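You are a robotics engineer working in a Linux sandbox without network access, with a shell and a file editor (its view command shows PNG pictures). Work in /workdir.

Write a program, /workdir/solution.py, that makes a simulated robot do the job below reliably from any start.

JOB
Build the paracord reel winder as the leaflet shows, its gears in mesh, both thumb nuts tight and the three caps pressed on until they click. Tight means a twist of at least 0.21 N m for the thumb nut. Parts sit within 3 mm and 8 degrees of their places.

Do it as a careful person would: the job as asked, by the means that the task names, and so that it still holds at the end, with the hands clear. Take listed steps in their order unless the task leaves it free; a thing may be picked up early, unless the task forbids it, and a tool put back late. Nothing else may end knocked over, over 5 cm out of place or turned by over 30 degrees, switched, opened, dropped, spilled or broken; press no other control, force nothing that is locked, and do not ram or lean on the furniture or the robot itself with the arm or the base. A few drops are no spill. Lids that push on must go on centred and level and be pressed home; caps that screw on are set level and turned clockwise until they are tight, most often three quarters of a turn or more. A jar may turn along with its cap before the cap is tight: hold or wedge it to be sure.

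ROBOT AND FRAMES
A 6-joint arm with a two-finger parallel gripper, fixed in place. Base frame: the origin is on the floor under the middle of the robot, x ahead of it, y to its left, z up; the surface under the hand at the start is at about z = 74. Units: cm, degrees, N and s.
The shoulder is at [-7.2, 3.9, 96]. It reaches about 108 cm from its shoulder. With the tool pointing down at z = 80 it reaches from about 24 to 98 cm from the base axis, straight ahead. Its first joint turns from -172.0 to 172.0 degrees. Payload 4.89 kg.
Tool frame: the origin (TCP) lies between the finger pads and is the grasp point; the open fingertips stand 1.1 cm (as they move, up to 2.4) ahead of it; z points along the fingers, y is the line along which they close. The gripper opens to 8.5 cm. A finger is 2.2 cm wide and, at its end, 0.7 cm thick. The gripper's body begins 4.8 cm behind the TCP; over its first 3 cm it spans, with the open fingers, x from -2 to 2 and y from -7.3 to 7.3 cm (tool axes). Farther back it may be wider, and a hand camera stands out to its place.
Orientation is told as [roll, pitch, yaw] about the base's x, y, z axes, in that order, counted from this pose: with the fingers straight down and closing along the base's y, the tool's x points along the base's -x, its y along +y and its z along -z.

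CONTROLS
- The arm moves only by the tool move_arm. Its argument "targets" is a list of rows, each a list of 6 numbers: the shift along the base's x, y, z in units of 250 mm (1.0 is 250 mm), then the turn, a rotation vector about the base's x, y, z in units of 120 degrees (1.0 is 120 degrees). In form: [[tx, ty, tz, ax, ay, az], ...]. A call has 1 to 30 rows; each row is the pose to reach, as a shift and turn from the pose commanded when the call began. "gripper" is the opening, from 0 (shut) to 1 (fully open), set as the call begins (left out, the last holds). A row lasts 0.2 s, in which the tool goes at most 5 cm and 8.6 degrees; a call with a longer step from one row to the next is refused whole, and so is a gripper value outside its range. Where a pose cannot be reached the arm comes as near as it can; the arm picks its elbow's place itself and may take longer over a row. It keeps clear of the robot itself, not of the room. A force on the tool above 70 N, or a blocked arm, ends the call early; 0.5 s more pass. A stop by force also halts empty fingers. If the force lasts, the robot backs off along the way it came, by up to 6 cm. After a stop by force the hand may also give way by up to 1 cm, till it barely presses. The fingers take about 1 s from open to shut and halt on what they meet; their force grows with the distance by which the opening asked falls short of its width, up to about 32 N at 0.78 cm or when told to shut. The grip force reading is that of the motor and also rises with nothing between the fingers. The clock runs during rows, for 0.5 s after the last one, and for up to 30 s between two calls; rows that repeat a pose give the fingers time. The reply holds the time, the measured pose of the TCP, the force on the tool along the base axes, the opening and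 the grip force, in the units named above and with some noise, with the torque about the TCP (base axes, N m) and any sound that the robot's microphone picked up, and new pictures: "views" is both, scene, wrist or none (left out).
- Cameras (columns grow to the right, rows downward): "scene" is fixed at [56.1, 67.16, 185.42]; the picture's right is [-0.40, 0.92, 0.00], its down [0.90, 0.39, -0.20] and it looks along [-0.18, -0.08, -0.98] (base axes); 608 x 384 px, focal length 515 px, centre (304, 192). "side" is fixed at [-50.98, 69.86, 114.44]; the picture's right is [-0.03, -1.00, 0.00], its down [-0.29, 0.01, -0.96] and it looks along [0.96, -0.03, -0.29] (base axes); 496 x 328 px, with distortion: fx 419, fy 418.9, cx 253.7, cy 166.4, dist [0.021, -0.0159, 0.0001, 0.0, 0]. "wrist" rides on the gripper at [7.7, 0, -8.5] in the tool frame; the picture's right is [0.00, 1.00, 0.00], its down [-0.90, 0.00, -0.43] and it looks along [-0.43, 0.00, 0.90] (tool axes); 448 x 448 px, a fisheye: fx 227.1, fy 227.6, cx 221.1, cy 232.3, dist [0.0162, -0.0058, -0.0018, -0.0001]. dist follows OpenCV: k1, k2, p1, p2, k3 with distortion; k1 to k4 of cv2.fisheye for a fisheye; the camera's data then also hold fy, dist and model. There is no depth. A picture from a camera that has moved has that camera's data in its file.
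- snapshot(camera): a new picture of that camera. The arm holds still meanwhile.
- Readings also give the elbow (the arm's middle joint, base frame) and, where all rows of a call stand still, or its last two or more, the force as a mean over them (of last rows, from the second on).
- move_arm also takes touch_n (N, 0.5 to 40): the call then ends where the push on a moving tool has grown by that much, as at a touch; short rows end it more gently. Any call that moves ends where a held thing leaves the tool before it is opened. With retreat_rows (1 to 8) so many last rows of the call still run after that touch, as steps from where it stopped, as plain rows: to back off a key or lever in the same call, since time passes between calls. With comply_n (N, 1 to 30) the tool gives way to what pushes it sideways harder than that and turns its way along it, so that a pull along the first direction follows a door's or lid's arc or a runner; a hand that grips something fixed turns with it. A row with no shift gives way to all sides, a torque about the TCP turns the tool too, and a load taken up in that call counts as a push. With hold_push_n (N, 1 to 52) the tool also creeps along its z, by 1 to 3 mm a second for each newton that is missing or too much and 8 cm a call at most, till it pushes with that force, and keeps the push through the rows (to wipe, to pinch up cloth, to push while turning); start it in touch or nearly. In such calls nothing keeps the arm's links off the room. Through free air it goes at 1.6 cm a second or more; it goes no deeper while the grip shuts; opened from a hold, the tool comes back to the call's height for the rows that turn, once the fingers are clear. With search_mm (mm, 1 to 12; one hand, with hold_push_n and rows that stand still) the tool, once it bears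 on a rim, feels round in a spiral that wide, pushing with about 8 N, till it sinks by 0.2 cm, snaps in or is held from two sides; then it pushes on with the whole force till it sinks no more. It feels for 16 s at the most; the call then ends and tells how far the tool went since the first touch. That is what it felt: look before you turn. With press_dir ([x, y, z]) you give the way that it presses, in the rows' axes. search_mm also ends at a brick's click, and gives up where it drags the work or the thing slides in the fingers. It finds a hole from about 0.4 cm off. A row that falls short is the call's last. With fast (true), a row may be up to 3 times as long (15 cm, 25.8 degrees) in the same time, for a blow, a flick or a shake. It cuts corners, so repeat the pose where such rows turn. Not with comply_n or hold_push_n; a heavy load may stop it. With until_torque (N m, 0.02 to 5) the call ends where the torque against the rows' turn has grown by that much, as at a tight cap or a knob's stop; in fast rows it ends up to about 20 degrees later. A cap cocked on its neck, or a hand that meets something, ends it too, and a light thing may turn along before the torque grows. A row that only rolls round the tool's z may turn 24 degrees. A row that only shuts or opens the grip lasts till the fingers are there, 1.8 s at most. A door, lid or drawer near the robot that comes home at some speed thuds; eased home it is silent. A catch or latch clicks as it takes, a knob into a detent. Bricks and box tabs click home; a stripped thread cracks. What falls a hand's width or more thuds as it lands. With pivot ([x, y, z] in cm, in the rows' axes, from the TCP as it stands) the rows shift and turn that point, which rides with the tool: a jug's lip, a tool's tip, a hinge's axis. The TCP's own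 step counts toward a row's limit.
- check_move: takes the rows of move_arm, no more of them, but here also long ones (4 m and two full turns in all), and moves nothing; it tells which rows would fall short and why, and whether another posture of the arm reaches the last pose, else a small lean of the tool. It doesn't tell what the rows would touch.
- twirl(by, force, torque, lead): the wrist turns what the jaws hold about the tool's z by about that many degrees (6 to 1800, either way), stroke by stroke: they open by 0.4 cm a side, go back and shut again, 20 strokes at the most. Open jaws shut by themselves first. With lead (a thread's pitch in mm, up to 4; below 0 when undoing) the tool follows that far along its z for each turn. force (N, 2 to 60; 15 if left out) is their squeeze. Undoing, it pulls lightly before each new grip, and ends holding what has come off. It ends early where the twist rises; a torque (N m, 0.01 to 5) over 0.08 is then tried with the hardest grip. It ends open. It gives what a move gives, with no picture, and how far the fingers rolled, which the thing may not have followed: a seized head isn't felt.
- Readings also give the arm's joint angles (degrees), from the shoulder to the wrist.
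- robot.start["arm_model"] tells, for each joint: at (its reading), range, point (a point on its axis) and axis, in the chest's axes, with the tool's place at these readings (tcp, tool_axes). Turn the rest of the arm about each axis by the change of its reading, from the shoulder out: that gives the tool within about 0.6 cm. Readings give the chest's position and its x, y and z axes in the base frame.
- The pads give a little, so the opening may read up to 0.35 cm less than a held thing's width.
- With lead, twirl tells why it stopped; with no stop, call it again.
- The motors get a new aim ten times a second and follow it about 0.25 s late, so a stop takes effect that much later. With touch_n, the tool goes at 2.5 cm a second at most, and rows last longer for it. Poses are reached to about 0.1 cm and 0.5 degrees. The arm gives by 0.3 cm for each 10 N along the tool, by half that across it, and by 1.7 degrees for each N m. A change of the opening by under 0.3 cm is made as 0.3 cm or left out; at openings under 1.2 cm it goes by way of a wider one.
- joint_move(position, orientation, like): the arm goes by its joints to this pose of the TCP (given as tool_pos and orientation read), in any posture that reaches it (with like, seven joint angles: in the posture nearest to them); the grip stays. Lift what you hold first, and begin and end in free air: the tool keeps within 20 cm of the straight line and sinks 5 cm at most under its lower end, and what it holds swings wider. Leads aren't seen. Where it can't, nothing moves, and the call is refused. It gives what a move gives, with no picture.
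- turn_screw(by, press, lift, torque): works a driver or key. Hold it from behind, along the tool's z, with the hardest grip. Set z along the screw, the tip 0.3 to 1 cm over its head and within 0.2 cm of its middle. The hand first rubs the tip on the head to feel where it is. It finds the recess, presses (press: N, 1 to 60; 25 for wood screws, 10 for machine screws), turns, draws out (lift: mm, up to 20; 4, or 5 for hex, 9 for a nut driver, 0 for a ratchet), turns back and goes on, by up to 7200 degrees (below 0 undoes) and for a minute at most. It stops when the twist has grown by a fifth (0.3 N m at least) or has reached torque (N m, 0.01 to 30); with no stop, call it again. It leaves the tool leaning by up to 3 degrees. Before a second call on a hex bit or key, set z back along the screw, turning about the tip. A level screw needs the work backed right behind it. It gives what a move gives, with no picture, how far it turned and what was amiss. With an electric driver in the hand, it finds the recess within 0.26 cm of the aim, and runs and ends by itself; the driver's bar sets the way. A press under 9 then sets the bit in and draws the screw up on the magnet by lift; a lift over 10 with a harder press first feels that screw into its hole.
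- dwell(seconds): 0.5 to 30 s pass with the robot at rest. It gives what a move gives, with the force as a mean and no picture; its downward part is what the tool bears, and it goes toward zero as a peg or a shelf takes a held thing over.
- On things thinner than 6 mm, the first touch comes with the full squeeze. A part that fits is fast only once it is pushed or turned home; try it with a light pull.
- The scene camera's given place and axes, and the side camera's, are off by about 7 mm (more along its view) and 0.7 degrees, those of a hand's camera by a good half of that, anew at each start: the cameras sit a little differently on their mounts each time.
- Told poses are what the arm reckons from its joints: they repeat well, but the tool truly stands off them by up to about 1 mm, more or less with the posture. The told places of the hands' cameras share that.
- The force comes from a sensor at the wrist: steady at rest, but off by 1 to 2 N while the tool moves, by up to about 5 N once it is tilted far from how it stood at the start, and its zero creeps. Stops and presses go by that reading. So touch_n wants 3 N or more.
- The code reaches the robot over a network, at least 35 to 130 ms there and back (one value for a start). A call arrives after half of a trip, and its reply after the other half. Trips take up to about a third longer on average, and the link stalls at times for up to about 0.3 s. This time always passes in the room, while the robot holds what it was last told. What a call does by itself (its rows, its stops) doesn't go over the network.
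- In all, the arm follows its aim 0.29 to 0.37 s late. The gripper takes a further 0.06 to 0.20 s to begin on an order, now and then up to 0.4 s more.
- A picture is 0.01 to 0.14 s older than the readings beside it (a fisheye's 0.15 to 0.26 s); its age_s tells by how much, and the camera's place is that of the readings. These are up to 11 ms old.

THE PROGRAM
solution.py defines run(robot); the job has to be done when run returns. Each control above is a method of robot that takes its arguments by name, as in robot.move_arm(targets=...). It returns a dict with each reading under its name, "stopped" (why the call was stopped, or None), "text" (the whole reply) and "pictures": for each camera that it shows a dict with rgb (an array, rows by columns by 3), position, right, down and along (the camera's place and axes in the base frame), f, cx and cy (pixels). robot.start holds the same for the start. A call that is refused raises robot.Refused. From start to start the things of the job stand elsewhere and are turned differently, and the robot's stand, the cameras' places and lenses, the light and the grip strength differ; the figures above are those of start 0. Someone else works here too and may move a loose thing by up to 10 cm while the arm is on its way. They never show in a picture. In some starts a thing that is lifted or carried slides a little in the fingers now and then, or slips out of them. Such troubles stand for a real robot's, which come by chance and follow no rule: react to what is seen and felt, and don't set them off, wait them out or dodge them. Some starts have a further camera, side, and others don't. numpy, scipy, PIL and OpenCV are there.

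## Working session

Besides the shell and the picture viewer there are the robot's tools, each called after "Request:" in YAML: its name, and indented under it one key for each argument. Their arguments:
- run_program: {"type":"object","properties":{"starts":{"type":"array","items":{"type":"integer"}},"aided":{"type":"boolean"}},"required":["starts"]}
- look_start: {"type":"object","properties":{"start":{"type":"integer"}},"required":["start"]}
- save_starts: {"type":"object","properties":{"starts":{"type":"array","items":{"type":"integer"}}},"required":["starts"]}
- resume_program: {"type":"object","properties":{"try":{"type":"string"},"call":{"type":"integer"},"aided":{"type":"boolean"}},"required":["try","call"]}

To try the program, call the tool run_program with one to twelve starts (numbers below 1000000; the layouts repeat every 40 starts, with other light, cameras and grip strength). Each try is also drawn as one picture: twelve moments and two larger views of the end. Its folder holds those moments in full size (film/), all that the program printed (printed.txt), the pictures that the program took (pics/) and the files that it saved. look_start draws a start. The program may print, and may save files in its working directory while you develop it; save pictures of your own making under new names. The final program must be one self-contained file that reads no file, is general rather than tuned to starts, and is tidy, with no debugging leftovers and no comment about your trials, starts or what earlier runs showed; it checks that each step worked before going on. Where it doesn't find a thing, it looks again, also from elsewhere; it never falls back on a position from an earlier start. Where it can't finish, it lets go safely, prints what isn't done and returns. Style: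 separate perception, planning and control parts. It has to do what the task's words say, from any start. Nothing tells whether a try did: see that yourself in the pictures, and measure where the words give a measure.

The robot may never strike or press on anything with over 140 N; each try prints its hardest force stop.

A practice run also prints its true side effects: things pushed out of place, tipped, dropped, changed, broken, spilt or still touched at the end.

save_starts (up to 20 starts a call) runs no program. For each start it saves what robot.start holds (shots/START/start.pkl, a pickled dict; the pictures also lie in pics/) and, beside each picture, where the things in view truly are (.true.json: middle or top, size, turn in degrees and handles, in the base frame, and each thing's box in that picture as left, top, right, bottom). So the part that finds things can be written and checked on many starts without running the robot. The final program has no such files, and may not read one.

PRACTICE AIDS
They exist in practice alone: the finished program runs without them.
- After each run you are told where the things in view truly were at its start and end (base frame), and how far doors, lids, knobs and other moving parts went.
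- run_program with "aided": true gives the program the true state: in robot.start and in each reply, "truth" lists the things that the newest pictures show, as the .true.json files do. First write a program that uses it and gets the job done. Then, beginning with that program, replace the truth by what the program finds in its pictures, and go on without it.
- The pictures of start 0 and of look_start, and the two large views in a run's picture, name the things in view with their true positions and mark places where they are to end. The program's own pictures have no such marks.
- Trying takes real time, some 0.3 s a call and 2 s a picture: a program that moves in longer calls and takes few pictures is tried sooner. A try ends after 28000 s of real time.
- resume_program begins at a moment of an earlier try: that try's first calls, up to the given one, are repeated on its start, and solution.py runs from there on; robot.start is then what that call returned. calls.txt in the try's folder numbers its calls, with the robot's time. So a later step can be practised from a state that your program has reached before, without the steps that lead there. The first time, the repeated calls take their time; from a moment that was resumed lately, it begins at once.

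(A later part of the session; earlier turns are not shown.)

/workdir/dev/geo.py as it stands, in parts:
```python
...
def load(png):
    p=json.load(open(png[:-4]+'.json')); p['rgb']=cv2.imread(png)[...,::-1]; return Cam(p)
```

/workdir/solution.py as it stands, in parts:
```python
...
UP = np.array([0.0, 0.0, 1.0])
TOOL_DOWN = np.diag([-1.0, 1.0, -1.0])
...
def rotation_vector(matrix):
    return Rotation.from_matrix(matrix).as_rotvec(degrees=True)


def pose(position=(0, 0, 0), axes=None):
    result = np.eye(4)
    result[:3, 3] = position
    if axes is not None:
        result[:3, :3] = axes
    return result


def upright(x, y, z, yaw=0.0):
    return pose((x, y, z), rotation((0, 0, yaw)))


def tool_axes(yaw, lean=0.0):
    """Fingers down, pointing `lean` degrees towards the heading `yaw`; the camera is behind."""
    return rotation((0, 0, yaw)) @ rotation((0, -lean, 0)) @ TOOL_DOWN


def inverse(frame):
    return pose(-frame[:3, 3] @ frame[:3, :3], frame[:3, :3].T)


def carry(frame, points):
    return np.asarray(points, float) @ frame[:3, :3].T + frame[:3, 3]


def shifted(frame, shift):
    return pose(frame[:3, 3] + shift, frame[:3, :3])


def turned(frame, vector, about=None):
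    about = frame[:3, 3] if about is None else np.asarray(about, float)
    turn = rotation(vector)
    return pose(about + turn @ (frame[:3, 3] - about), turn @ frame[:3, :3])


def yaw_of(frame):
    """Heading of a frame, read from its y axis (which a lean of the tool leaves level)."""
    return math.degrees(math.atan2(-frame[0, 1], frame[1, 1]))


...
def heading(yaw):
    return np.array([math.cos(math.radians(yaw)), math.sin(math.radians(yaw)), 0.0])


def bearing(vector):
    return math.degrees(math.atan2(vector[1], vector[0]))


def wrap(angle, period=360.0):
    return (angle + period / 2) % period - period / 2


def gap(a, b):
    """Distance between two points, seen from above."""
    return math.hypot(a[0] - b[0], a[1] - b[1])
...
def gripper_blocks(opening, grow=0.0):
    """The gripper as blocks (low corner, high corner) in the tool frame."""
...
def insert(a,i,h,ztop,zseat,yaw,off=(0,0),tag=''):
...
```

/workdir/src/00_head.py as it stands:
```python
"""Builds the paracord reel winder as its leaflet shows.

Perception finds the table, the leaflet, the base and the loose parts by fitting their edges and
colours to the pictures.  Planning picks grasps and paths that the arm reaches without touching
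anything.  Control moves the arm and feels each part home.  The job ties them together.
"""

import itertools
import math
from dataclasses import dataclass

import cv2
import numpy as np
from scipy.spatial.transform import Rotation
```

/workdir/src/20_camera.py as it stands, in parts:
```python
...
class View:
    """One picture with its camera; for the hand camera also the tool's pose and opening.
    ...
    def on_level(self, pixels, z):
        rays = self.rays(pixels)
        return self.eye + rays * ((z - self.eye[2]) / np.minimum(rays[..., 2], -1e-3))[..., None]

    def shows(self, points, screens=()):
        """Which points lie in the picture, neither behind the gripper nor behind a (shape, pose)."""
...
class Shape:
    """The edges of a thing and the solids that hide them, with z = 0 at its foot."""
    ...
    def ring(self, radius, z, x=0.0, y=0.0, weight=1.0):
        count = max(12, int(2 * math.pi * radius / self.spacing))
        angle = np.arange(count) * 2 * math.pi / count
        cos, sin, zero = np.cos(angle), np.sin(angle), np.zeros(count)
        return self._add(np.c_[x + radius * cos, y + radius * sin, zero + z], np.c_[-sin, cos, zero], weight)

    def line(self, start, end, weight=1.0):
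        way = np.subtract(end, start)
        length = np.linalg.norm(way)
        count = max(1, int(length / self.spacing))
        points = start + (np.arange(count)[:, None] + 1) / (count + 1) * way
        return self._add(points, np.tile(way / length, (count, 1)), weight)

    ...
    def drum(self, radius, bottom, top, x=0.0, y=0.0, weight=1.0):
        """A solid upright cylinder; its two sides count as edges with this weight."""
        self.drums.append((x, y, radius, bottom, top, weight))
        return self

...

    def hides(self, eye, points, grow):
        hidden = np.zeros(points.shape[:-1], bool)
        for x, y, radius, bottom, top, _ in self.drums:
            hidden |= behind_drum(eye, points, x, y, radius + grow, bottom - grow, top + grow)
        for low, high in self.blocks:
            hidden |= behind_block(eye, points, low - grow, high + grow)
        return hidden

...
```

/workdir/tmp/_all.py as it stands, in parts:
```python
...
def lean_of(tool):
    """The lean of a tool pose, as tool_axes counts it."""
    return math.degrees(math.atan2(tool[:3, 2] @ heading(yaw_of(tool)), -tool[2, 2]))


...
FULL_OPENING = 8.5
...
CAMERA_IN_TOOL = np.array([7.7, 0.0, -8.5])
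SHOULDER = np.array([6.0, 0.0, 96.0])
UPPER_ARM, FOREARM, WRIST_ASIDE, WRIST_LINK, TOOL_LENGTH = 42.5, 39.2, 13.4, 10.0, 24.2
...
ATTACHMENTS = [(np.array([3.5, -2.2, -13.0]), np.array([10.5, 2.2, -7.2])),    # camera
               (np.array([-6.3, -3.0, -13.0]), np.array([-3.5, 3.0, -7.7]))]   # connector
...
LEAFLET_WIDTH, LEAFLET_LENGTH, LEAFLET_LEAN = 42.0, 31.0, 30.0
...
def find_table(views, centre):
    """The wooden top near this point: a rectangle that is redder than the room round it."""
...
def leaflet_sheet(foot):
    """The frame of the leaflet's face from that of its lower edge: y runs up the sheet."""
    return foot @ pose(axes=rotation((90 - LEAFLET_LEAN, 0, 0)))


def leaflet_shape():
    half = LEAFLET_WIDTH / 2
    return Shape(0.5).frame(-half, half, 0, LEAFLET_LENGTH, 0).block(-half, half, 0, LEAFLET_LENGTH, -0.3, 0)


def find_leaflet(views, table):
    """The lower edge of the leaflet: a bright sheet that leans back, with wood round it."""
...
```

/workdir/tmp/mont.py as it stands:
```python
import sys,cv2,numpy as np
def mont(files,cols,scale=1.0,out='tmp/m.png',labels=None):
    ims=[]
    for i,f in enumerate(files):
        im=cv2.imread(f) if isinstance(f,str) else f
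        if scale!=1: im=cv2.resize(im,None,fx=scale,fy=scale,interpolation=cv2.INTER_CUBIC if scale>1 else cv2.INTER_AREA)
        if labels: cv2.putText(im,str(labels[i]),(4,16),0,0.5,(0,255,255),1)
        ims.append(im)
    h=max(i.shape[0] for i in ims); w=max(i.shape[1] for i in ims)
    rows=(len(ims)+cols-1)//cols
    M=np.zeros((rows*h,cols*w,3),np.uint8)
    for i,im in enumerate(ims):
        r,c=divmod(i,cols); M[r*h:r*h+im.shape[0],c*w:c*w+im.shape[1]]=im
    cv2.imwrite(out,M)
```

```bash
cd /workdir && cat > src/25_kit.py <<'EOF'
# ----------------------------------------------------------------------------------------------
# The kit: its parts and their places, as the leaflet shows them
# ----------------------------------------------------------------------------------------------

BASE_LENGTH, BASE_WIDTH, BASE_TOP = 30.5, 9.0, 1.35
PIN_X = (-12.95, -7.365, -1.585, 2.973, 9.444)
PIN_TOP = (6.8, 8.22, 6.87, 10.87, 6.8)
SLOT_X = 13.43
LABEL = (-7.29, 3.78, -4.38, -3.04)


def base_shape():
    x, y = BASE_LENGTH / 2, BASE_WIDTH / 2
    shape = Shape(0.2).frame(-x, x, -y, y, BASE_TOP).frame(-x, x, -y, y, 0.0, 0.3).block(-x, x, -y, y, 0, BASE_TOP)
    shape.frame(*LABEL, BASE_TOP, 0.5).frame(SLOT_X - 0.23, SLOT_X + 0.23, -0.64, 0.64, BASE_TOP)
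    for pin, top in zip(PIN_X, PIN_TOP):
        shape.drum(0.38, BASE_TOP, top - 0.1, pin)
    return shape


def tube_shape(radius, height):
    return Shape(0.1).ring(radius, height).ring(0.42, height).ring(radius, 0.0, weight=0.4).drum(radius, 0, height)


def cap_shape():
    shape = Shape(0.1).ring(0.96, 1.4, weight=0.3).ring(1.18, 1.05).ring(1.18, 0.0, weight=0.5)
    return shape.drum(1.18, 0, 1.05).drum(0.96, 1.05, 1.4, weight=0)


def gear_shape(teeth, root, tip, hub, squared):
    shape = Shape().drum(tip, 0, 1.0, weight=0).drum(1.03, 1.0, hub).ring(1.03, hub)
    for index in range(teeth):
        tooth = upright(0, 0, 1.0, 360 * index / teeth)
        for side in (-1, 1):
            shape.line(*carry(tooth, [(root, 0.25 * side, 0), (tip, 0.11 * side, 0)]))
    if squared:
        return shape.frame(-0.66, 0.66, -0.66, 0.66, 4.7).ring(0.43, 4.7).block(-0.66, 0.66, -0.66, 0.66, hub, 4.7)
    return shape.ring(0.43, hub)


def plate_shape():
    shape = Shape(0.15).frame(-12.8, 12.8, -2, 2, 0.8).block(-12.8, 12.8, -2, 2, 0, 0.8).ring(0.555, 0.8, -8.41)
    for x, radius in ((-11.2, 0.43), (-5.6, 1.1), (0.175, 0.43), (4.74, 1.1), (11.2, 0.43)):
        shape.ring(radius, 0.8, x)
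    return shape


def reel_shape():
    shape = Shape().ring(3.1, 4.1).ring(3.1, 0.3, weight=0.5).frame(-0.72, 0.72, -0.72, 0.72, 4.1, 2.0)
    return shape.drum(3.1, 3.8, 4.1, weight=0).drum(3.1, 0, 0.3, weight=0).drum(1.43, 0.3, 3.8)


def crank_shape():
    shape = Shape().ring(1.53, 1.4).ring(1.53, 0.0, weight=0.4).drum(1.53, 0, 1.4).frame(-0.71, 0.71, -0.71, 0.71, 1.4)
    shape.drum(0.81, 0.73, 3.6, -3.78, weight=0.4).ring(0.52, 4.0, -3.78, weight=0.3).block(-4.5, -1, -0.75, 0.75, 0, 0.73)
    for y, z in itertools.product((-0.75, 0.75), (0.0, 0.73)):
        shape.line((-1.4, y, z), (-4.5, y, z))
    return shape.drum(0.55, 3.6, 4.0, -3.78, weight=0)


def guide_shape():
    shape = Shape().ring(0.79, 1.35).drum(0.79, 0.95, 1.35).drum(0.47, 1.35, 6.8).block(-0.2, 0.2, -0.95, 0.95, 7, 8.9)
    return shape


def holder_shape():
    """The wooden block in which the cord guide stands, with z = 0 at the guide's foot."""
    return Shape(0.15).frame(-2.8, 2.8, -2.8, 2.8, 0.95).block(-2.8, 2.8, -2.8, 2.8, -0.5, 0.95)


@dataclass(eq=False)
class Kind:
    """A kind of part.

    period: the turn after which it looks the same (0: round).  width, tips: where the fingers take
    it, with the heights of the fingertips over its foot to try.  grip_yaws: the turns of the tool
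    to the part that can take it (None: any).  rest: the height of its foot over the table.
    """
    name: str
    shape: Shape
    radius: float
    height: float
    period: float
    width: float
    tips: tuple
    grip_yaws: tuple = None
    rest: float = 0.0


BASE = Kind("base", base_shape(), 15.9, max(PIN_TOP), 360, 0.0, ())
BUSH = Kind("bush", tube_shape(0.89, 0.87), 0.9, 0.87, 0, 1.8, (0.2,))
SMALL_GEAR = Kind("small gear", gear_shape(12, 1.5, 2.04, 3.45, True), 2.05, 4.7, 90, 2.07, (1.8, 2.3))
MIDDLE_GEAR = Kind("middle gear", gear_shape(18, 2.4, 2.97, 2.4, False), 3.0, 2.4, 20, 2.07, (1.25,))
LARGE_GEAR = Kind("large gear", gear_shape(20, 2.7, 3.25, 3.45, True), 3.25, 4.7, 90, 2.07, (1.3, 2.0))
PILLAR = Kind("pillar", tube_shape(0.9, 3.4), 0.9, 3.4, 0, 1.8, (1.0, 2.1))
PLATE = Kind("bridge plate", plate_shape(), 13.0, 0.8, 360, 4.0, (-0.7, 0.0), (0, 180), 1.2)
NUT = Kind("thumb nut", tube_shape(1.37, 1.4), 1.4, 1.4, 0, 2.78, (0.3,))
REEL = Kind("reel", reel_shape(), 3.1, 4.1, 90, 6.2, (1.2, 2.0))
CRANK = Kind("crank", crank_shape(), 4.6, 4.0, 360, 3.08, (0.25,))
CAP = Kind("cap", cap_shape(), 1.2, 1.4, 0, 2.36, (0.25,))
GUIDE = Kind("cord guide", guide_shape(), 4.0, 8.9, 180, 0.94, (5.3, 4.0, 2.5), (80, 90, 100, 260, 270, 280), 0.5)


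@dataclass(eq=False)
class Step:
    """A part's place on the base, and the height of its foot where it first meets pin or slot."""
    kind: Kind
    x: float
    z: float
    entry: float
    yaw: float = 0.0

    def seats(self, base):
        """All the poses in which the part sits as the leaflet shows."""
        return [base @ upright(self.x, 0, self.z, self.yaw + turn) for turn in np.arange(0, 360, self.kind.period or 15)]


def on_pin(kind, pin, z, yaw=0.0):
    return Step(kind, PIN_X[pin], z, PIN_TOP[pin], yaw)


STEPS = [on_pin(BUSH, 1, 1.38), on_pin(BUSH, 2, 1.38), on_pin(BUSH, 3, 1.38),
         on_pin(SMALL_GEAR, 3, 2.28), on_pin(MIDDLE_GEAR, 2, 2.28, 10.0), on_pin(LARGE_GEAR, 1, 2.28),
         on_pin(PILLAR, 0, 1.38), on_pin(PILLAR, 4, 1.38),
         Step(PLATE, (PIN_X[0] + PIN_X[4]) / 2, 4.8, max(PIN_TOP)),
         on_pin(NUT, 0, 5.6), on_pin(NUT, 4, 5.6),
         on_pin(REEL, 3, 5.76), on_pin(CRANK, 1, 5.76, 90.0),
         on_pin(CAP, 1, PIN_TOP[1] - 0.86), on_pin(CAP, 2, PIN_TOP[2] - 0.86), on_pin(CAP, 3, PIN_TOP[3] - 0.86),
         Step(GUIDE, SLOT_X, 0.42, BASE_TOP)]


@dataclass(eq=False)
class Part:
    kind: Kind
    frame: np.ndarray

    @property
    def position(self):
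        return self.frame[:3, 3]
EOF
cat > src/50_planning.py <<'EOF'
# ----------------------------------------------------------------------------------------------
# Planning: what the arm reaches, and what is in its way
# ----------------------------------------------------------------------------------------------

WALL_GAPS = (0.5, 0.5, 15.0)     # room beside the table: right, behind, left
ROLL_LIMIT = 168.0
LOWER_HALF = np.array([(0, 0, -1)] + [heading(yaw) * c - UP * s for yaw in range(0, 360, 45)
                                      for c, s in ((1, 0), (0.71, 0.71))])


def posture(tool):
    """The last joint's angle and balls (centre, radius) round the arm; None if out of reach."""
    axis = tool[:3, 2]
    wrist = tool[:3, 3] - TOOL_LENGTH * axis
    swing = bearing(wrist - SHOULDER) - math.degrees(math.asin(WRIST_ASIDE / max(gap(wrist, SHOULDER), 14.0)))
    ahead, left = heading(swing), heading(swing + 90)
    back = np.cross(left, axis)
    back /= np.linalg.norm(back)
    knuckle = wrist + WRIST_LINK * back
    forearm_end = knuckle - WRIST_ASIDE * left
    span = np.linalg.norm(forearm_end - SHOULDER)
    if not 22.0 < span < UPPER_ARM + FOREARM - 0.9:
        return None
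    rise = math.asin((forearm_end - SHOULDER)[2] / span)
    rise += math.acos((UPPER_ARM ** 2 + span ** 2 - FOREARM ** 2) / (2 * UPPER_ARM * span))
    elbow = SHOULDER + UPPER_ARM * (ahead * math.cos(rise) + UP * math.sin(rise))
    links = ((elbow, elbow + 15 * left, 6.5), (elbow, forearm_end, 4.5), (forearm_end - 1.8 * left, knuckle, 4.5),
             (knuckle + 2 * back, wrist, 4.5), (wrist - 2 * axis, wrist + 10 * axis, 4.5))
    balls = np.array([(*centre, radius) for start, end, radius in links for centre in np.linspace(start, end, 5)])
    roll = math.degrees(math.atan2(np.cross(back, tool[:3, 0]) @ axis, back @ tool[:3, 0]))
    return roll, balls


@functools.lru_cache
def gripper_points(opening):
    """Points all over the gripper's surface, in the tool frame."""
    points = []
    for low, high in gripper_blocks(opening) + ATTACHMENTS:
        spacing = 0.45 if high[2] > -1.0 else 0.85
        ticks = [np.linspace(a, b, 2 + int((b - a) / spacing)) for a, b in zip(low, high)]
        block = np.stack(np.meshgrid(*ticks), -1).reshape(-1, 3)
        points.append(block[np.any((block == low) | (block == high), 1)])
    return np.vstack(points)


class Relief:
    """A height map of the table with the leaflet and these (shape, pose) things on it.

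    It is kept in copies that are widened by growing margins.  A thing given as `snug` is widened
    by the smallest margin only.
    """

    CELL, MARGINS, RIM = 0.2, (0.25, 0.6, 1.3), 4.0

    def __init__(self, table, leaflet, things, snug=None):
        self.table, self.to_table = table, inverse(table.frame)
        size = np.ceil(2 * (table.half + self.RIM) / self.CELL).astype(int)
        self.maps = [np.full(size[::-1], table.z, np.float32)]
        if leaflet is None:
            self.maps[0] += LEAFLET_LENGTH
        else:
            half, slope = LEAFLET_WIDTH / 2 + 1.0, math.tan(math.radians(LEAFLET_LEAN))
            for rise in np.arange(1.0, LEAFLET_LENGTH * math.cos(math.radians(LEAFLET_LEAN)) + 2.0):
                front = (rise - 1.0) * slope - 0.7
                self._raise(carry(leaflet, [(-half, front, rise), (half, front, rise), (half, 25, rise), (-half, 25, rise)]))
        for shape, frame in things:
            self._add(shape, frame)
        self.maps = [cv2.dilate(self.maps[0], cv2.getStructuringElement(
            cv2.MORPH_ELLIPSE, (2 * round(margin / self.CELL) + 1,) * 2)) for margin in self.MARGINS]
        if snug:
            self._add(*snug)

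    def _cells(self, points):
        return (carry(self.to_table, points)[..., :2] + self.table.half + self.RIM) / self.CELL

    def _raise(self, corners):
        outline = cv2.convexHull(np.round(self._cells(corners)).astype(np.int32))
        mask = cv2.fillConvexPoly(np.zeros(self.maps[0].shape, np.uint8), outline, 1) > 0
        for heights in self.maps:
            heights[mask] = np.maximum(heights[mask], corners[:, 2].max())

    def _add(self, shape, frame):
        for corners in shape.solids():
            self._raise(carry(frame, corners))

    def heights(self, points, level):
        columns, rows = np.round(self._cells(points)).astype(int).T
        inside = (columns >= 0) & (rows >= 0) & (columns < self.maps[0].shape[1]) & (rows < self.maps[0].shape[0])
        heights = np.full(len(points), self.table.z)
        heights[inside] = self.maps[level][rows[inside], columns[inside]]
        return heights

    def wall_room(self, points):
        x, y, _ = carry(self.to_table, points).T
        (length, depth), (right, behind, left) = self.table.half, WALL_GAPS
        return np.minimum(np.minimum(length + right - x, depth + behind - y), length + left + x)

    def arm_room(self, tool, opening):
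        """How far arm and gripper stay off the walls; negative where they cannot take this pose."""
        arm = posture(tool)
        if arm is None or abs(arm[0]) > ROLL_LIMIT:
            return -100.0
        centres, radii = arm[1][:, :3], arm[1][:, 3]
        skin = (centres[:, None] + (radii[:, None, None] + 1.0) * LOWER_HALF).reshape(-1, 3)
        if np.any(skin[:, 2] < self.heights(skin, 2)):
            return -100.0
        hand = carry(tool, gripper_points(round(opening, 1))[::7])
        return min((self.wall_room(centres) - radii).min(), self.wall_room(hand).min()) - 1.0

    def lift_needed(self, points, level):
        """How far these points have to rise to be above everything."""
        return (self.heights(points, level) - points[:, 2]).max()

    def crowding(self, tool, opening):
        """A cost for how close this pose comes to things and walls; None where it touches them."""
        room = self.arm_room(tool, opening)
        points = carry(tool, gripper_points(round(opening, 1)))
        if room < 0 or self.lift_needed(points, 0) > -0.1:
            return None
        close = [cost for level, cost in ((1, 2.0), (2, 0.7)) if self.lift_needed(points, level) > -0.1]
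        return sum(close) + max(0.0, 2.0 - room) + max(0.0, abs(posture(tool)[0]) - 140) / 20


def blend(start, goal, turn):
    """Poses in small steps from start to goal, with the tool turning by `turn` about the vertical."""
    yaw, lean = yaw_of(start), lean_of(start)
    count = 1 + int(max(gap(start[:3, 3], goal[:3, 3]) / 2.0, abs(turn) / 7.0, abs(lean_of(goal) - lean) / 5.0))
    between = [pose(start[:3, 3] + share * (goal[:3, 3] - start[:3, 3]),
                    tool_axes(yaw + share * turn, lean + share * (lean_of(goal) - lean)))
               for share in np.arange(1, count) / count]
    return [start, *between, goal]


def arch(relief, poses, points, clearance, lowest):
    """The same way, rising no earlier and staying up no longer than these points of the hand need."""
    needed = []
    for tool in poses:
        placed = carry(tool, points)
        needed.append(tool[2, 3] + max(relief.lift_needed(placed, 2) + clearance, lowest - placed[:, 2].min()))
    needed = np.pad(needed, 1, "edge")
    needed = np.r_[poses[0][2, 3], np.maximum(np.maximum(needed[:-2], needed[2:]), needed[1:-1]), poses[-1][2, 3]]
    heights = np.minimum(np.maximum.accumulate(needed), np.maximum.accumulate(needed[::-1])[::-1])
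    return [shifted(tool, (z - tool[2, 3]) * UP) for tool, z in zip([poses[0], *poses, poses[-1]], heights)]


def plan_route(relief, start, goal, opening, load=None, clearance=2.0, lowest=0.0):
    """A way for the tool over everything; load: points of a held part in the tool frame."""
    points = gripper_points(round(opening, 1))
    if load is not None:
        points = np.vstack([points, load])
    hub = carry(relief.table.frame, (0, 6 - relief.table.half[1], 0))
    hub[2] = min(start[2, 3], goal[2, 3])
    middle = (start[:3, 3] + goal[:3, 3]) / 2
    least_room = min(0.0, relief.arm_room(start, opening), relief.arm_room(goal, opening)) - 0.5
    for via in (None, middle, (middle + hub) / 2, hub):
        stops = [start, goal] if via is None else [start, pose(via, start[:3, :3]), pose(via, goal[:3, :3]), goal]
        for long_way in (False, True):
            turn = wrap(yaw_of(goal) - yaw_of(start))
            turn -= math.copysign(360, turn) * long_way
            turns = [turn] if via is None else [0.0, turn, 0.0]
            poses = [tool for leg in zip(stops, stops[1:], turns) for tool in blend(*leg)]
            route = arch(relief, poses, points, clearance, relief.table.z + lowest)
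            if all(relief.arm_room(tool, opening) >= max(least_room, -10.0) for tool in route[1:]):
                return route
    return None


def plan_look(relief, tool, target, distance, lowest, screens=(), yaw=None, lean=0.0):
    """A pose near this one from which the hand camera looks down at the target."""
    options = []
    for trial_yaw, trial_lean, aside in itertools.product(range(0, 360, 15), (-35, -20, -10, 0, 10, 20, 35), (10, -10, 28)):
        axes = tool_axes(trial_yaw, trial_lean)
        eye = target - distance * tool_axes(trial_yaw, trial_lean + aside)[:, 2]
        turn = abs(wrap(trial_yaw - (yaw_of(tool) if yaw is None else yaw)))
        cost = abs(trial_lean + aside - lean) / 10 + abs(aside - 10) / 15 + abs(trial_lean) / 40 + turn / (90 if yaw is None else 15)
        options.append((cost, pose(eye - axes @ CAMERA_IN_TOOL, axes), eye))
    for _, look, eye in sorted(options, key=lambda option: option[0]):
        look = shifted(look, max(0.0, relief.table.z + lowest - look[2, 3]) * UP)
        hidden = any(shape.hides(carry(inverse(frame), eye), carry(inverse(frame), target), 0.0) for shape, frame in screens)
        if not hidden and relief.crowding(shifted(look, -2.0 * UP), FULL_OPENING) is not None \
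                and relief.arm_room(look, FULL_OPENING) > 1.0:
            return look
    return None
EOF
python3 - <<'EOF'
s=open('/workdir/src/20_camera.py').read()
s=s.replace('''    def hides(self, eye, points, grow):''','''    def solids(self):
        """The corners of each solid."""
        circle = np.array([heading(angle) for angle in range(0, 360, 20)])
        drums = [np.vstack([circle * radius + (x, y, z) for z in (bottom, top)])
                 for x, y, radius, bottom, top, _ in self.drums]
        return drums + [np.array(list(itertools.product(*zip(low, high)))) for low, high in self.blocks]

    def hides(self, eye, points, grow):''')
open('/workdir/src/20_camera.py','w').write(s)
s=open('/workdir/src/00_head.py').read()
s=s.replace('import itertools','import functools\nimport itertools')
open('/workdir/src/00_head.py','w').write(s)
EOF
cat > src/60_control.py <<'EOF'
# ----------------------------------------------------------------------------------------------
# Control: moving the arm
# ----------------------------------------------------------------------------------------------


class Trouble(Exception):
    """Something did not go as planned."""


def steps_between(start, goal, stride, swing=8.0):
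    """Poses from start (left out) to goal, at most `stride` cm and `swing` degrees apart."""
    shift, turn = goal[:3, 3] - start[:3, 3], rotation_vector(goal[:3, :3] @ start[:3, :3].T)
    count = max(1, math.ceil(np.linalg.norm(shift) / stride), math.ceil(np.linalg.norm(turn) / swing))
    return [turned(shifted(start, shift * share), turn * share) for share in np.arange(1, count + 1) / count]


class Arm:
    """The robot's arm, moved by poses of the tool, with its latest readings."""

    def __init__(self, robot):
        self.robot = robot
        self.mount = np.zeros(6)
        self.heard = ""
        self._read(robot.start)
        self.aim = self.tool

    def _read(self, reply):
        self.reply = reply
        self.tool = pose(reply["tool_pos"], Rotation.from_euler("xyz", reply["orientation"], degrees=True).as_matrix() @ TOOL_DOWN)
        self.opening = min(max(reply["grip_width"], 0.0), FULL_OPENING)
        self.push = reply.get("mean force", reply["force"])[2]
        self.twist = reply["wrist_torque"][2]
        self.stopped = reply["stopped"]
        self.heard += f" {reply.get('heard', '')}"

    def _call(self, poses, **options):
        """One call through these poses.  Rows count from the aim, which the readings keep in check."""
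        rows = [np.r_[(tool[:3, 3] - self.aim[:3, 3]) / 25.0, rotation_vector(tool[:3, :3] @ self.aim[:3, :3].T) / 120.0].tolist()
                for tool in poses]
        self._read(self.robot.move_arm(targets=rows, **options))
        shift = self.tool[:3, 3] - poses[-1][:3, 3]
        turn = rotation_vector(self.tool[:3, :3] @ poses[-1][:3, :3].T)
        yielded = self.stopped or "hold_push_n" in options or "comply_n" in options
        if yielded or np.linalg.norm(shift[:2]) > 0.3 or np.linalg.norm(turn) > 1.5:
            self.aim = shifted(self.tool, -0.03 * max(0.0, self.push - 2.0) * UP)
        elif abs(self.push) < 2.5:
            self.aim = turned(shifted(poses[-1], 0.3 * shift), 0.3 * turn)
        else:
            self.aim = poses[-1]

    def follow(self, route, stride=4.5, settle=1, views="none", **options):
        """Goes through these poses; tells whether it got to the end without a stop."""
        poses = [self.aim]
        for tool in route:
            if not np.allclose(tool, poses[-1], atol=0.01):
                poses += steps_between(poses[-1], tool, stride)
        poses = poses[1:] + poses[-1:] * max(settle, len(poses) == 1)
        while poses:
            count = 1
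            while count < min(len(poses), 30) and np.trace(poses[count][:3, :3] @ self.aim[:3, :3].T) > -0.9:
                count += 1
            batch, poses = poses[:count], poses[count:]
            self._call(batch, views="none" if poses else views, **options)
            if self.stopped:
                return False
        return True

    def grip(self, opening, views="none"):
        self._call([self.aim] * 2, gripper=min(1.0, opening / FULL_OPENING), views=views)

    def view(self):
        """The hand camera's picture from the latest call, or a new one."""
        if "wrist" not in self.reply["pictures"]:
            self._call([self.aim], views="wrist")
        return View(self.reply["pictures"]["wrist"], self.tool, self.opening, self.mount)

    def scene_view(self):
        return View(self.robot.snapshot(camera="scene")["pictures"]["scene"])
EOF
cat > dev/ex11.py <<'EOF'
import pickle
def run(robot):
    arm=Arm(robot); rec=[]
    def shot(tag):
        v=arm.view(); p=dict(arm.reply['pictures']['wrist']); rec.append((tag,p,arm.tool,arm.opening,arm.reply.get('truth'))); return v
    def go(relief,goal):
        r=plan_route(relief,arm.aim,goal,8.5,clearance=2,lowest=10.5)
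        if r is None: print('no route'); return False
        if not arm.follow(r,settle=2,views='wrist'): print('stopped',arm.stopped)
        if gap(arm.tool[:3,3],goal[:3,3])>.3 or 'stops so far' in arm.reply: print('off',arm.tool[:3,3],goal[:3,3],arm.reply.get('stops so far'))
        d=posture(arm.tool)[0]-arm.reply['joint angles'][6]
        if abs(d)>1: print('roll',d)
        return True
    scene=View(robot.start['pictures']['scene'])
    table=find_table([scene],scene.on_level(scene.centre,74))
    relief=Relief(table,None,[])
    views=[]
    for u in (-12,12):
        look=plan_look(relief,arm.aim,carry(table.frame,(u,0,0)),48,35,lean=20)
        if look is not None and go(relief,look): views.append(shot('over'))
    leaflet=find_leaflet(views,table); print('leaflet',carry(inverse(table.frame),leaflet[:3,3]),wrap(yaw_of(leaflet)-yaw_of(table.frame)))
    relief=Relief(table,leaflet,[]); scr=[(leaflet_shape(),leaflet_sheet(leaflet))]
    for u,v in ((33,-16),(33,10),(11,-3),(11,-18),(-11,-18),(-11,-3),(-33,10),(-33,-16)):
        look=plan_look(relief,arm.aim,carry(table.frame,(u,v,0)),27,14,scr)
        if look is None: print('no look',u,v); continue
        if go(relief,look): views.append(shot('survey'))
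    b=[t for t in robot.start['truth'] if t['name']=='winder base'][0]; B=upright(*b['centre'][:2],74,b['yaw'])
    for x,yaw,lean in ((-7,0,20),(0,45,0),(7,90,25),(7,180,20),(0,135,0),(-7,90,-5)):
        look=plan_look(relief,arm.aim,carry(B,(x,0,1.3)),22,15,scr,yaw_of(B)%180-180*(yaw_of(B)%180>90+wrap(yaw_of(table.frame)))+yaw,lean)
        if look is not None and go(relief,look): shot('cal')
    print(len(rec),arm.reply['time_s'])
    pickle.dump((dict(robot.start['pictures']['scene']),robot.start['truth'],rec),open('rec.pkl','wb'))
EOF
cat > build.sh <<'EOF'
#!/bin/bash
# build.sh [extra files]: concatenates the sources (and a dev file) into solution.py
cd /workdir; python3 - "$@" <<'PY'
import sys,glob
fs=sorted(glob.glob('src/*.py'))+sys.argv[1:]
open('solution.py','w').write('\n\n\n'.join(open(f).read().strip('\n') for f in fs)+'\n')
PY
python3 -c "import ast;ast.parse(open('/workdir/solution.py').read())"
EOF
chmod +x build.sh; ./build.sh dev/ex11.py
cat > tmp/t.py <<'EOF'
import sys,time; sys.path.insert(0,'dev')
from lib import *
for i in (0,12,15,24):
    s=pickle.load(open(f'shots/{i}/start.pkl','rb')); v=View(s['pictures']['scene'])
    T=find_table([v],v.on_level(v.centre,74)); L=T.frame@upright(0,8,0)
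    tool=pose(s['tool_pos'],tool_axes(0)); print(posture(tool)[0],s['joint angles'][6])
    t0=time.time(); R=Relief(T,None,[]); print('relief',time.time()-t0, R.arm_room(tool,8.5))
    if i==0: print('blocked',Relief(T,L,[]).arm_room(pose([71.88,44.01,86.79],tool_axes(52)),0))
    for k,(u,v,d,lo) in enumerate([(-12,0,48,35),(12,0,48,35)]+[(u,v,27,14) for u,v in ((33,-16),(33,10),(11,-3),(11,-18),(-11,-18),(-11,-3),(-33,10),(-33,-16))]):
        if k==2: R=Relief(T,L,[])
        t0=time.time(); g=plan_look(R,tool,carry(T.frame,(u,v,0)),d,lo,lean=20*(k<2)); t1=time.time()
        r=plan_route(R,tool,g,8.5,lowest=10.5)
        print(u,v,carry(inverse(T.frame),g[:3,3]),round(yaw_of(g)),round(lean_of(g)),r and (len(r),round(max(p[2,3] for p in r))),'%.2f %.2f'%(t1-t0,time.time()-t1)); tool=g
EOF
python3 tmp/t.py
```

```text
73.72075517101108 73.8
relief 0.005781412124633789 26.541039169036765
blocked -2.0999353262212423
-12 0 [-17.188  -5.217  38.071] 0 10 (14, 112) 0.02 0.01
12 0 [ 6.812 -5.217 38.071] 0 10 (15, 112) 0.02 0.01
33 -16 [ 29.932 -10.72   17.292] 75 -10 (15, 112) 0.03 0.01
33 10 [28.67  14.306 17.292] 90 -10 (16, 93) 0.02 0.01
11 -3 [ 6.67   1.306 17.292] 90 -10 (16, 94) 0.02 0.01
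11 -18 [  6.67  -13.694  17.292] 90 -10 (11, 91) 0.02 0.01
-11 -18 [-15.33  -13.694  17.292] 90 -10 (15, 91) 0.02 0.01
-11 -3 [-15.33    1.306  17.292] 90 -10 (11, 91) 0.02 0.01
-33 10 [-34.564   4.097  17.292] -150 -10 (21, 91) 0.03 0.01
-33 -16 [-34.564 -21.903  17.292] -150 -10 (16, 91) 0.02 0.01
-64.64279945783278 -64.8
relief 0.0028672218322753906 22.125404593434723
-12 0 [-6.799 -5.205 38.071] 0 10 (7, 112) 0.02 0.00
12 0 [17.201 -5.205 38.071] 0 10 (16, 112) 0.02 0.01
33 -16 [ 28.683 -11.68   17.292] 0 -10 (10, 112) 0.02 0.01
33 10 [28.683 14.32  17.292] 0 -10 (17, 92) 0.02 0.01
11 -3 [ 6.683  1.32  17.292] 0 -10 (16, 94) 0.02 0.01
11 -18 [  6.683 -13.68   17.292] 0 -10 (11, 91) 0.02 0.01
-11 -18 [-15.317 -13.68   17.292] 0 -10 (15, 91) 0.02 0.01
-11 -3 [-15.317   1.32   17.292] 0 -10 (11, 91) 0.02 0.01
-33 10 [-37.317  14.32   17.292] 0 -10 (16, 91) 0.02 0.01
-33 -16 [-37.317 -11.68   17.292] 0 -10 (17, 91) 0.02 0.01
-1.408304872490107 -1.3
relief 0.002935647964477539 2.571769170822229
-12 0 [-17.143  -5.262  38.071] 0 10 (32, 112) 0.02 0.02
12 0 [ 6.857 -5.262 38.071] 0 10 (15, 112) 0.02 0.01
33 -16 [ 31.352 -10.12   17.292] 60 -10 (16, 112) 0.03 0.01
33 10 [27.676 12.992 17.292] 105 -10 (15, 93) 0.02 0.01
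11 -3 [ 5.676 -0.008 17.292] 105 -10 (16, 93) 0.02 0.01
11 -18 [  5.676 -15.008  17.292] 105 -10 (11, 91) 0.02 0.01
-11 -18 [-16.324 -15.008  17.292] 105 -10 (14, 91) 0.02 0.01
-11 -3 [-16.324  -0.008  17.292] 105 -10 (11, 91) 0.02 0.01
-33 10 [-37.268   5.632  17.292] 180 -10 (14, 91) 0.03 0.01
-33 -16 [-37.268 -20.368  17.292] 180 -10 (17, 91) 0.02 0.01
23.209973644004663 23.2
relief 0.0026972293853759766 10.31780142460277
-12 0 [-15.661  -6.382  38.071] 15 10 (28, 112) 0.02 0.01
12 0 [ 8.339 -6.382 38.071] 15 10 (15, 112) 0.02 0.01
33 -16 [ 29.932 -10.72   17.292] 75 -10 (15, 112) 0.03 0.01
33 10 [27.106  8.403 17.292] 150 -10 (14, 91) 0.02 0.01
11 -3 [ 5.106 -4.597 17.292] 150 -10 (16, 91) 0.02 0.01
11 -18 [  5.106 -19.597  17.292] 150 -10 (11, 91) 0.02 0.01
-11 -18 [-16.894 -19.597  17.292] 150 -10 (15, 91) 0.02 0.01
-11 -3 [-16.894  -4.597  17.292] 150 -10 (11, 91) 0.02 0.01
-33 10 [-26.606   3.642  15.969] -90 -20 (56, 91) 0.03 0.08
-33 -16 [-28.67  -20.306  17.292] -90 -10 (16, 91) 0.02 0.01
```

Request:
run_program:
  starts: [2,3,12,19,24,30]
  aided: true

```text
start 2: the program ran to its end; ended at 68 s after 18 calls; force stops 0; side effects: none; picture: runs/015_start2/film.png
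truly, at the start (base frame, cm): winder base middle [42.8, 56.9, 79.4], turned -48.0 degrees; shaft bush middle [11.3, 84.3, 74.4], turned -86.0 degrees; large gear middle [9.6, 74.1, 76.3], turned 115.0 degrees; shaft bush middle [24.5, 77.5, 74.4], turned 33.0 degrees; middle gear middle [27.7, 90.4, 75.2], turned 116.0 degrees; shaft bush middle [51.7, 61.9, 74.4], turned -64.0 degrees; small gear middle [17.1, 79.8, 76.3], turned -168.0 degrees; pillar middle [18.3, 69.0, 75.7], turned 85.0 degrees; pillar middle [30.3, 78.9, 75.7], turned 8.0 degrees; bridge plate middle [25.8, 47.7, 75.6], turned -44.0 degrees; crank middle [56.6, 39.3, 76.0], turned 102.0 degrees; winder reel middle [82.9, 50.7, 76.0], turned -7.0 degrees; cord guide middle [69.7, 50.1, 78.9], turned -60.0 degrees; shaft cap middle [54.8, 21.7, 74.7], turned 35.0 degrees; shaft cap middle [36.1, 49.2, 74.7], turned -124.0 degrees; shaft cap middle [39.8, 37.6, 74.7], turned 134.0 degrees
truly, at the end (base frame, cm): winder base middle [42.8, 56.9, 79.4], turned -48.0 degrees; shaft bush middle [11.3, 84.3, 74.4], turned -86.0 degrees; large gear middle [9.6, 74.1, 76.3], turned 115.0 degrees; shaft bush middle [24.5, 77.5, 74.4], turned 33.0 degrees; middle gear middle [27.7, 90.4, 75.2], turned 116.0 degrees; shaft bush middle [51.7, 61.9, 74.4], turned -64.0 degrees; small gear middle [17.1, 79.8, 76.3], turned -168.0 degrees; pillar middle [18.3, 69.0, 75.7], turned 85.0 degrees; pillar middle [30.3, 78.9, 75.7], turned 8.0 degrees; bridge plate middle [25.8, 47.7, 75.6], turned -44.0 degrees; crank middle [56.6, 39.3, 76.0], turned 102.0 degrees; winder reel middle [82.9, 50.7, 76.0], turned -7.0 degrees; cord guide middle [69.7, 50.1, 78.9], turned -60.0 degrees; shaft cap middle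 [54.8, 21.7, 74.7], turned 35.0 degrees; shaft cap middle [36.1, 49.2, 74.7], turned -124.0 degrees; shaft cap middle [39.8, 37.6, 74.7], turned 134.0 degrees
leaflet [0.875 9.    0.   ] 0.0
16 67.7

start 3: the program ran to its end; ended at 64 s after 17 calls; force stops 0; side effects: none; picture: runs/015_start3/film.png
truly, at the start (base frame, cm): winder base middle [72.0, 12.8, 79.4], turned -90.0 degrees; shaft bush middle [82.2, 49.3, 74.4], turned -126.0 degrees; large gear middle [73.0, 36.5, 76.3], turned -90.0 degrees; shaft bush middle [73.1, 48.7, 74.4], turned 166.0 degrees; middle gear middle [62.7, 36.1, 75.2], turned 98.0 degrees; shaft bush middle [74.9, 54.7, 74.4], turned -56.0 degrees; small gear middle [57.8, 44.9, 76.3], turned 154.0 degrees; pillar middle [82.6, 44.8, 75.7], turned 5.0 degrees; pillar middle [56.8, 51.5, 75.7], turned -149.0 degrees; bridge plate middle [55.4, 21.6, 75.6], turned -92.0 degrees; crank middle [61.1, -14.8, 76.0], turned 174.0 degrees; winder reel middle [72.6, -8.7, 76.0], turned -59.0 degrees; cord guide middle [86.0, -16.0, 78.9], turned -99.0 degrees; shaft cap middle [62.7, 20.6, 74.7], turned -20.0 degrees; shaft cap middle [67.0, -26.5, 74.7], turned 173.0 degrees; shaft cap middle [62.2, -9.3, 74.7], turned -138.0 degrees
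truly, at the end (base frame, cm): winder base middle [72.0, 12.8, 79.4], turned -90.0 degrees; shaft bush middle [82.2, 49.3, 74.4], turned -126.0 degrees; large gear middle [73.0, 36.5, 76.3], turned -90.0 degrees; shaft bush middle [73.1, 48.7, 74.4], turned 166.0 degrees; middle gear middle [62.7, 36.1, 75.2], turned 98.0 degrees; shaft bush middle [74.9, 54.7, 74.4], turned -56.0 degrees; small gear middle [57.8, 44.9, 76.3], turned 154.0 degrees; pillar middle [82.6, 44.8, 75.7], turned 5.0 degrees; pillar middle [56.8, 51.5, 75.7], turned -149.0 degrees; bridge plate middle [55.4, 21.6, 75.6], turned -92.0 degrees; crank middle [61.1, -14.8, 76.0], turned 174.0 degrees; winder reel middle [72.6, -8.7, 76.0], turned -59.0 degrees; cord guide middle [86.0, -16.0, 78.9], turned -99.0 degrees; shaft cap middle [62.7, 20.6, 74.7], turned -20.0 degrees; shaft cap middle [67.0, -26.5, 74.7], turned 173.0 degrees; shaft cap middle [62.2, -9.3, 74.7], turned -138.0 degrees
leaflet [-5.75  3.    0.  ] 0.0
16 63.9

start 12: the program ran to its end; ended at 60 s after 17 calls; force stops 0; side effects: none; picture: runs/015_start12/film.png
truly, at the start (base frame, cm): winder base middle [24.4, -51.9, 79.4], turned 32.0 degrees; shaft bush middle [63.0, -29.7, 74.4], turned -164.0 degrees; large gear middle [39.8, -26.7, 76.3], turned 47.0 degrees; shaft bush middle [52.1, -12.3, 74.4], turned -18.0 degrees; middle gear middle [47.0, -18.9, 75.2], turned 48.0 degrees; shaft bush middle [25.4, -22.7, 74.4], turned -112.0 degrees; small gear middle [38.7, -16.3, 76.3], turned 130.0 degrees; pillar middle [31.2, -20.2, 75.7], turned -5.0 degrees; pillar middle [48.5, -41.1, 75.7], turned 105.0 degrees; bridge plate middle [20.5, -37.0, 75.6], turned -129.0 degrees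; crank middle [4.8, -46.1, 76.0], turned 151.0 degrees; winder reel middle [6.5, -68.8, 76.0], turned 1.0 degrees; cord guide middle [18.3, -83.6, 78.9], turned -161.0 degrees; shaft cap middle [-1.1, -61.6, 74.7], turned 101.0 degrees; shaft cap middle [0.0, -55.7, 74.7], turned -81.0 degrees; shaft cap middle [-5.6, -57.4, 74.7], turned -162.0 degrees
truly, at the end (base frame, cm): winder base middle [24.4, -51.9, 79.4], turned 32.0 degrees; shaft bush middle [63.0, -29.7, 74.4], turned -164.0 degrees; large gear middle [39.8, -26.7, 76.3], turned 47.0 degrees; shaft bush middle [52.1, -12.3, 74.4], turned -18.0 degrees; middle gear middle [47.0, -18.9, 75.2], turned 48.0 degrees; shaft bush middle [25.4, -22.7, 74.4], turned -112.0 degrees; small gear middle [38.7, -16.3, 76.3], turned 130.0 degrees; pillar middle [31.2, -20.2, 75.7], turned -5.0 degrees; pillar middle [48.5, -41.1, 75.7], turned 105.0 degrees; bridge plate middle [20.5, -37.0, 75.6], turned -129.0 degrees; crank middle [4.8, -46.1, 76.0], turned 151.0 degrees; winder reel middle [6.5, -68.8, 76.0], turned 1.0 degrees; cord guide middle [18.3, -83.6, 78.9], turned -161.0 degrees; shaft cap middle [-1.1, -61.6, 74.7], turned 101.0 degrees; shaft cap middle [0.0, -55.7, 74.7], turned -81.0 degrees; shaft cap middle [-5.6, -57.4, 74.7], turned -162.0 degrees
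leaflet [3.75 8.   0.  ] 0.0
16 59.6

start 19: the program ran to its end; ended at 65 s after 17 calls; force stops 0; side effects: none; picture: runs/015_start19/film.png
truly, at the start (base frame, cm): winder base middle [45.6, 62.2, 79.4], turned -44.0 degrees; shaft bush middle [9.8, 85.6, 74.4], turned 43.0 degrees; large gear middle [29.4, 78.6, 76.3], turned -59.0 degrees; shaft bush middle [26.0, 60.2, 74.4], turned -164.0 degrees; middle gear middle [12.6, 73.9, 75.2], turned 87.0 degrees; shaft bush middle [16.5, 80.1, 74.4], turned 102.0 degrees; small gear middle [0.3, 73.7, 76.3], turned -82.0 degrees; pillar middle [20.2, 86.4, 75.7], turned -91.0 degrees; pillar middle [22.3, 66.9, 75.7], turned 32.0 degrees; bridge plate middle [27.2, 48.5, 75.6], turned -42.0 degrees; crank middle [43.6, 50.1, 76.0], turned -134.0 degrees; winder reel middle [57.7, 42.7, 76.0], turned -94.0 degrees; cord guide middle [69.8, 34.1, 78.9], turned -56.0 degrees; shaft cap middle [50.6, 23.0, 74.7], turned 60.0 degrees; shaft cap middle [73.0, 45.2, 74.7], turned 59.0 degrees; shaft cap middle [58.1, 31.4, 74.7], turned -61.0 degrees
truly, at the end (base frame, cm): winder base middle [45.6, 62.2, 79.4], turned -44.0 degrees; shaft bush middle [9.8, 85.6, 74.4], turned 43.0 degrees; large gear middle [29.4, 78.6, 76.3], turned -59.0 degrees; shaft bush middle [26.0, 60.2, 74.4], turned -164.0 degrees; middle gear middle [12.6, 73.9, 75.2], turned 87.0 degrees; shaft bush middle [16.5, 80.1, 74.4], turned 102.0 degrees; small gear middle [0.3, 73.7, 76.3], turned -82.0 degrees; pillar middle [20.2, 86.4, 75.7], turned -91.0 degrees; pillar middle [22.3, 66.9, 75.7], turned 32.0 degrees; bridge plate middle [27.2, 48.5, 75.6], turned -42.0 degrees; crank middle [43.6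, 50.1, 76.0], turned -134.0 degrees; winder reel middle [57.7, 42.7, 76.0], turned -94.0 degrees; cord guide middle [69.8, 34.1, 78.9], turned -56.0 degrees; shaft cap middle [50.6, 23.0, 74.7], turned 60.0 degrees; shaft cap middle [73.0, 45.2, 74.7], turned 59.0 degrees; shaft cap middle [58.1, 31.4, 74.7], turned -61.0 degrees
leaflet [0.375 7.    0.   ] 0.0
16 64.7

start 24: the program ran to its end; ended at 69 s after 17 calls; force stops 0; side effects: none; picture: runs/015_start24/film.png
truly, at the start (base frame, cm): winder base middle [48.9, 68.3, 79.4], turned -47.0 degrees; shaft bush middle [21.7, 84.6, 74.4], turned -129.0 degrees; large gear middle [30.9, 82.1, 76.3], turned -37.0 degrees; shaft bush middle [25.4, 88.4, 74.4], turned 31.0 degrees; middle gear middle [10.7, 82.9, 75.2], turned 26.0 degrees; shaft bush middle [18.9, 65.9, 74.4], turned 64.0 degrees; small gear middle [39.7, 64.1, 76.3], turned -62.0 degrees; pillar middle [25.2, 75.2, 75.7], turned 113.0 degrees; pillar middle [31.0, 71.9, 75.7], turned 123.0 degrees; bridge plate middle [36.3, 55.9, 75.6], turned -48.0 degrees; crank middle [58.6, 32.9, 76.0], turned 109.0 degrees; winder reel middle [75.8, 48.5, 76.0], turned 117.0 degrees; cord guide middle [63.3, 44.2, 78.9], turned -50.0 degrees; shaft cap middle [73.3, 35.5, 74.7], turned -116.0 degrees; shaft cap middle [62.6, 53.7, 74.7], turned 10.0 degrees; shaft cap middle [47.6, 39.5, 74.7], turned -148.0 degrees
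truly, at the end (base frame, cm): winder base middle [48.9, 68.3, 79.4], turned -47.0 degrees; shaft bush middle [21.7, 84.6, 74.4], turned -129.0 degrees; large gear middle [30.9, 82.1, 76.3], turned -37.0 degrees; shaft bush middle [25.4, 88.4, 74.4], turned 31.0 degrees; middle gear middle [10.7, 82.9, 75.2], turned 26.0 degrees; shaft bush middle [18.9, 65.9, 74.4], turned 64.0 degrees; small gear middle [39.7, 64.1, 76.3], turned -62.0 degrees; pillar middle [25.2, 75.2, 75.7], turned 113.0 degrees; pillar middle [31.0, 71.9, 75.7], turned 123.0 degrees; bridge plate middle [36.3, 55.9, 75.6], turned -48.0 degrees; crank middle [58.6, 32.9, 76.0], turned 109.0 degrees; winder reel middle [75.8, 48.5, 76.0], turned 117.0 degrees; cord guide middle [63.3, 44.2, 78.9], turned -50.0 degrees; shaft cap middle [73.3, 35.5, 74.7], turned -116.0 degrees; shaft cap middle [62.6, 53.7, 74.7], turned 10.0 degrees; shaft cap middle [47.6, 39.5, 74.7], turned -148.0 degrees
leaflet [-9.25277162  5.65922631  0.        ] -4.0
16 69.2

start 30: the program ran to its end; ended at 62 s after 17 calls; force stops 0; side effects: none; picture: runs/015_start30/film.png
truly, at the start (base frame, cm): winder base middle [40.6, 56.1, 79.4], turned -37.0 degrees; shaft bush middle [3.8, 72.1, 74.4], turned 74.0 degrees; large gear middle [23.4, 70.8, 76.3], turned -42.0 degrees; shaft bush middle [24.2, 54.1, 74.4], turned 54.0 degrees; middle gear middle [15.5, 78.1, 75.2], turned -138.0 degrees; shaft bush middle [21.6, 60.3, 74.4], turned 155.0 degrees; small gear middle [28.6, 94.9, 76.3], turned 140.0 degrees; pillar middle [-3.3, 71.3, 75.7], turned -170.0 degrees; pillar middle [15.8, 59.9, 75.7], turned 118.0 degrees; bridge plate middle [27.0, 40.4, 75.6], turned -37.0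 degrees; crank middle [51.7, 13.9, 76.0], turned 72.0 degrees; winder reel middle [59.0, 35.7, 76.0], turned 128.0 degrees; cord guide middle [70.6, 41.5, 78.9], turned -38.0 degrees; shaft cap middle [33.8, 46.9, 74.7], turned 45.0 degrees; shaft cap middle [49.0, 36.7, 74.7], turned 115.0 degrees; shaft cap middle [38.0, 41.3, 74.7], turned 34.0 degrees
truly, at the end (base frame, cm): winder base middle [40.6, 56.1, 79.4], turned -37.0 degrees; shaft bush middle [3.8, 72.1, 74.4], turned 74.0 degrees; large gear middle [23.4, 70.8, 76.3], turned -42.0 degrees; shaft bush middle [24.2, 54.1, 74.4], turned 54.0 degrees; middle gear middle [15.5, 78.1, 75.2], turned -138.0 degrees; shaft bush middle [21.6, 60.3, 74.4], turned 155.0 degrees; small gear middle [28.6, 94.9, 76.3], turned 140.0 degrees; pillar middle [-3.3, 71.3, 75.7], turned -170.0 degrees; pillar middle [15.8, 59.9, 75.7], turned 118.0 degrees; bridge plate middle [27.0, 40.4, 75.6], turned -37.0 degrees; crank middle [51.7, 13.9, 76.0], turned 72.0 degrees; winder reel middle [59.0, 35.7, 76.0], turned 128.0 degrees; cord guide middle [70.6, 41.5, 78.9], turned -38.0 degrees; shaft cap middle [33.8, 46.9, 74.7], turned 45.0 degrees; shaft cap middle [49.0, 36.7, 74.7], turned 115.0 degrees; shaft cap middle [38.0, 41.3, 74.7], turned 34.0 degrees
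leaflet [-6.875  9.     0.   ] 0.0
16 62.1
```

```bash
cd /workdir && cat >> dev/lib.py <<'EOF'
def REC(run):
    "-> scene view, truth dict list, [(tag, View)]"
    sc,tr,rec=pickle.load(open(f'/workdir/runs/{run}/rec.pkl','rb'))
    T={}
    for l in [tr]+[r[4] or [] for r in rec]:
        for t in l: T[(t['name'],tuple(t['centre']))]=t
    return View(sc),list(T.values()),[(r[0],View(r[1],r[2],r[3])) for r in rec]
EOF
cat > tmp/t.py <<'EOF'
import sys,time; sys.path.insert(0,'dev')
from lib import *
ims=[]
for run in ('015_start2','015_start24'):
    sc,T,vs=REC(run); print([(t['name'],t['centre'],t['size'],t['yaw'],t['tilt']) for t in T[16:]])
    ims+=[np.ascontiguousarray(v.rgb[...,::-1]) for _,v in vs[:12]]
mont(ims,6,0.66,'tmp/m.png')
EOF
python3 tmp/t.py
```

```text
[]
[]
```

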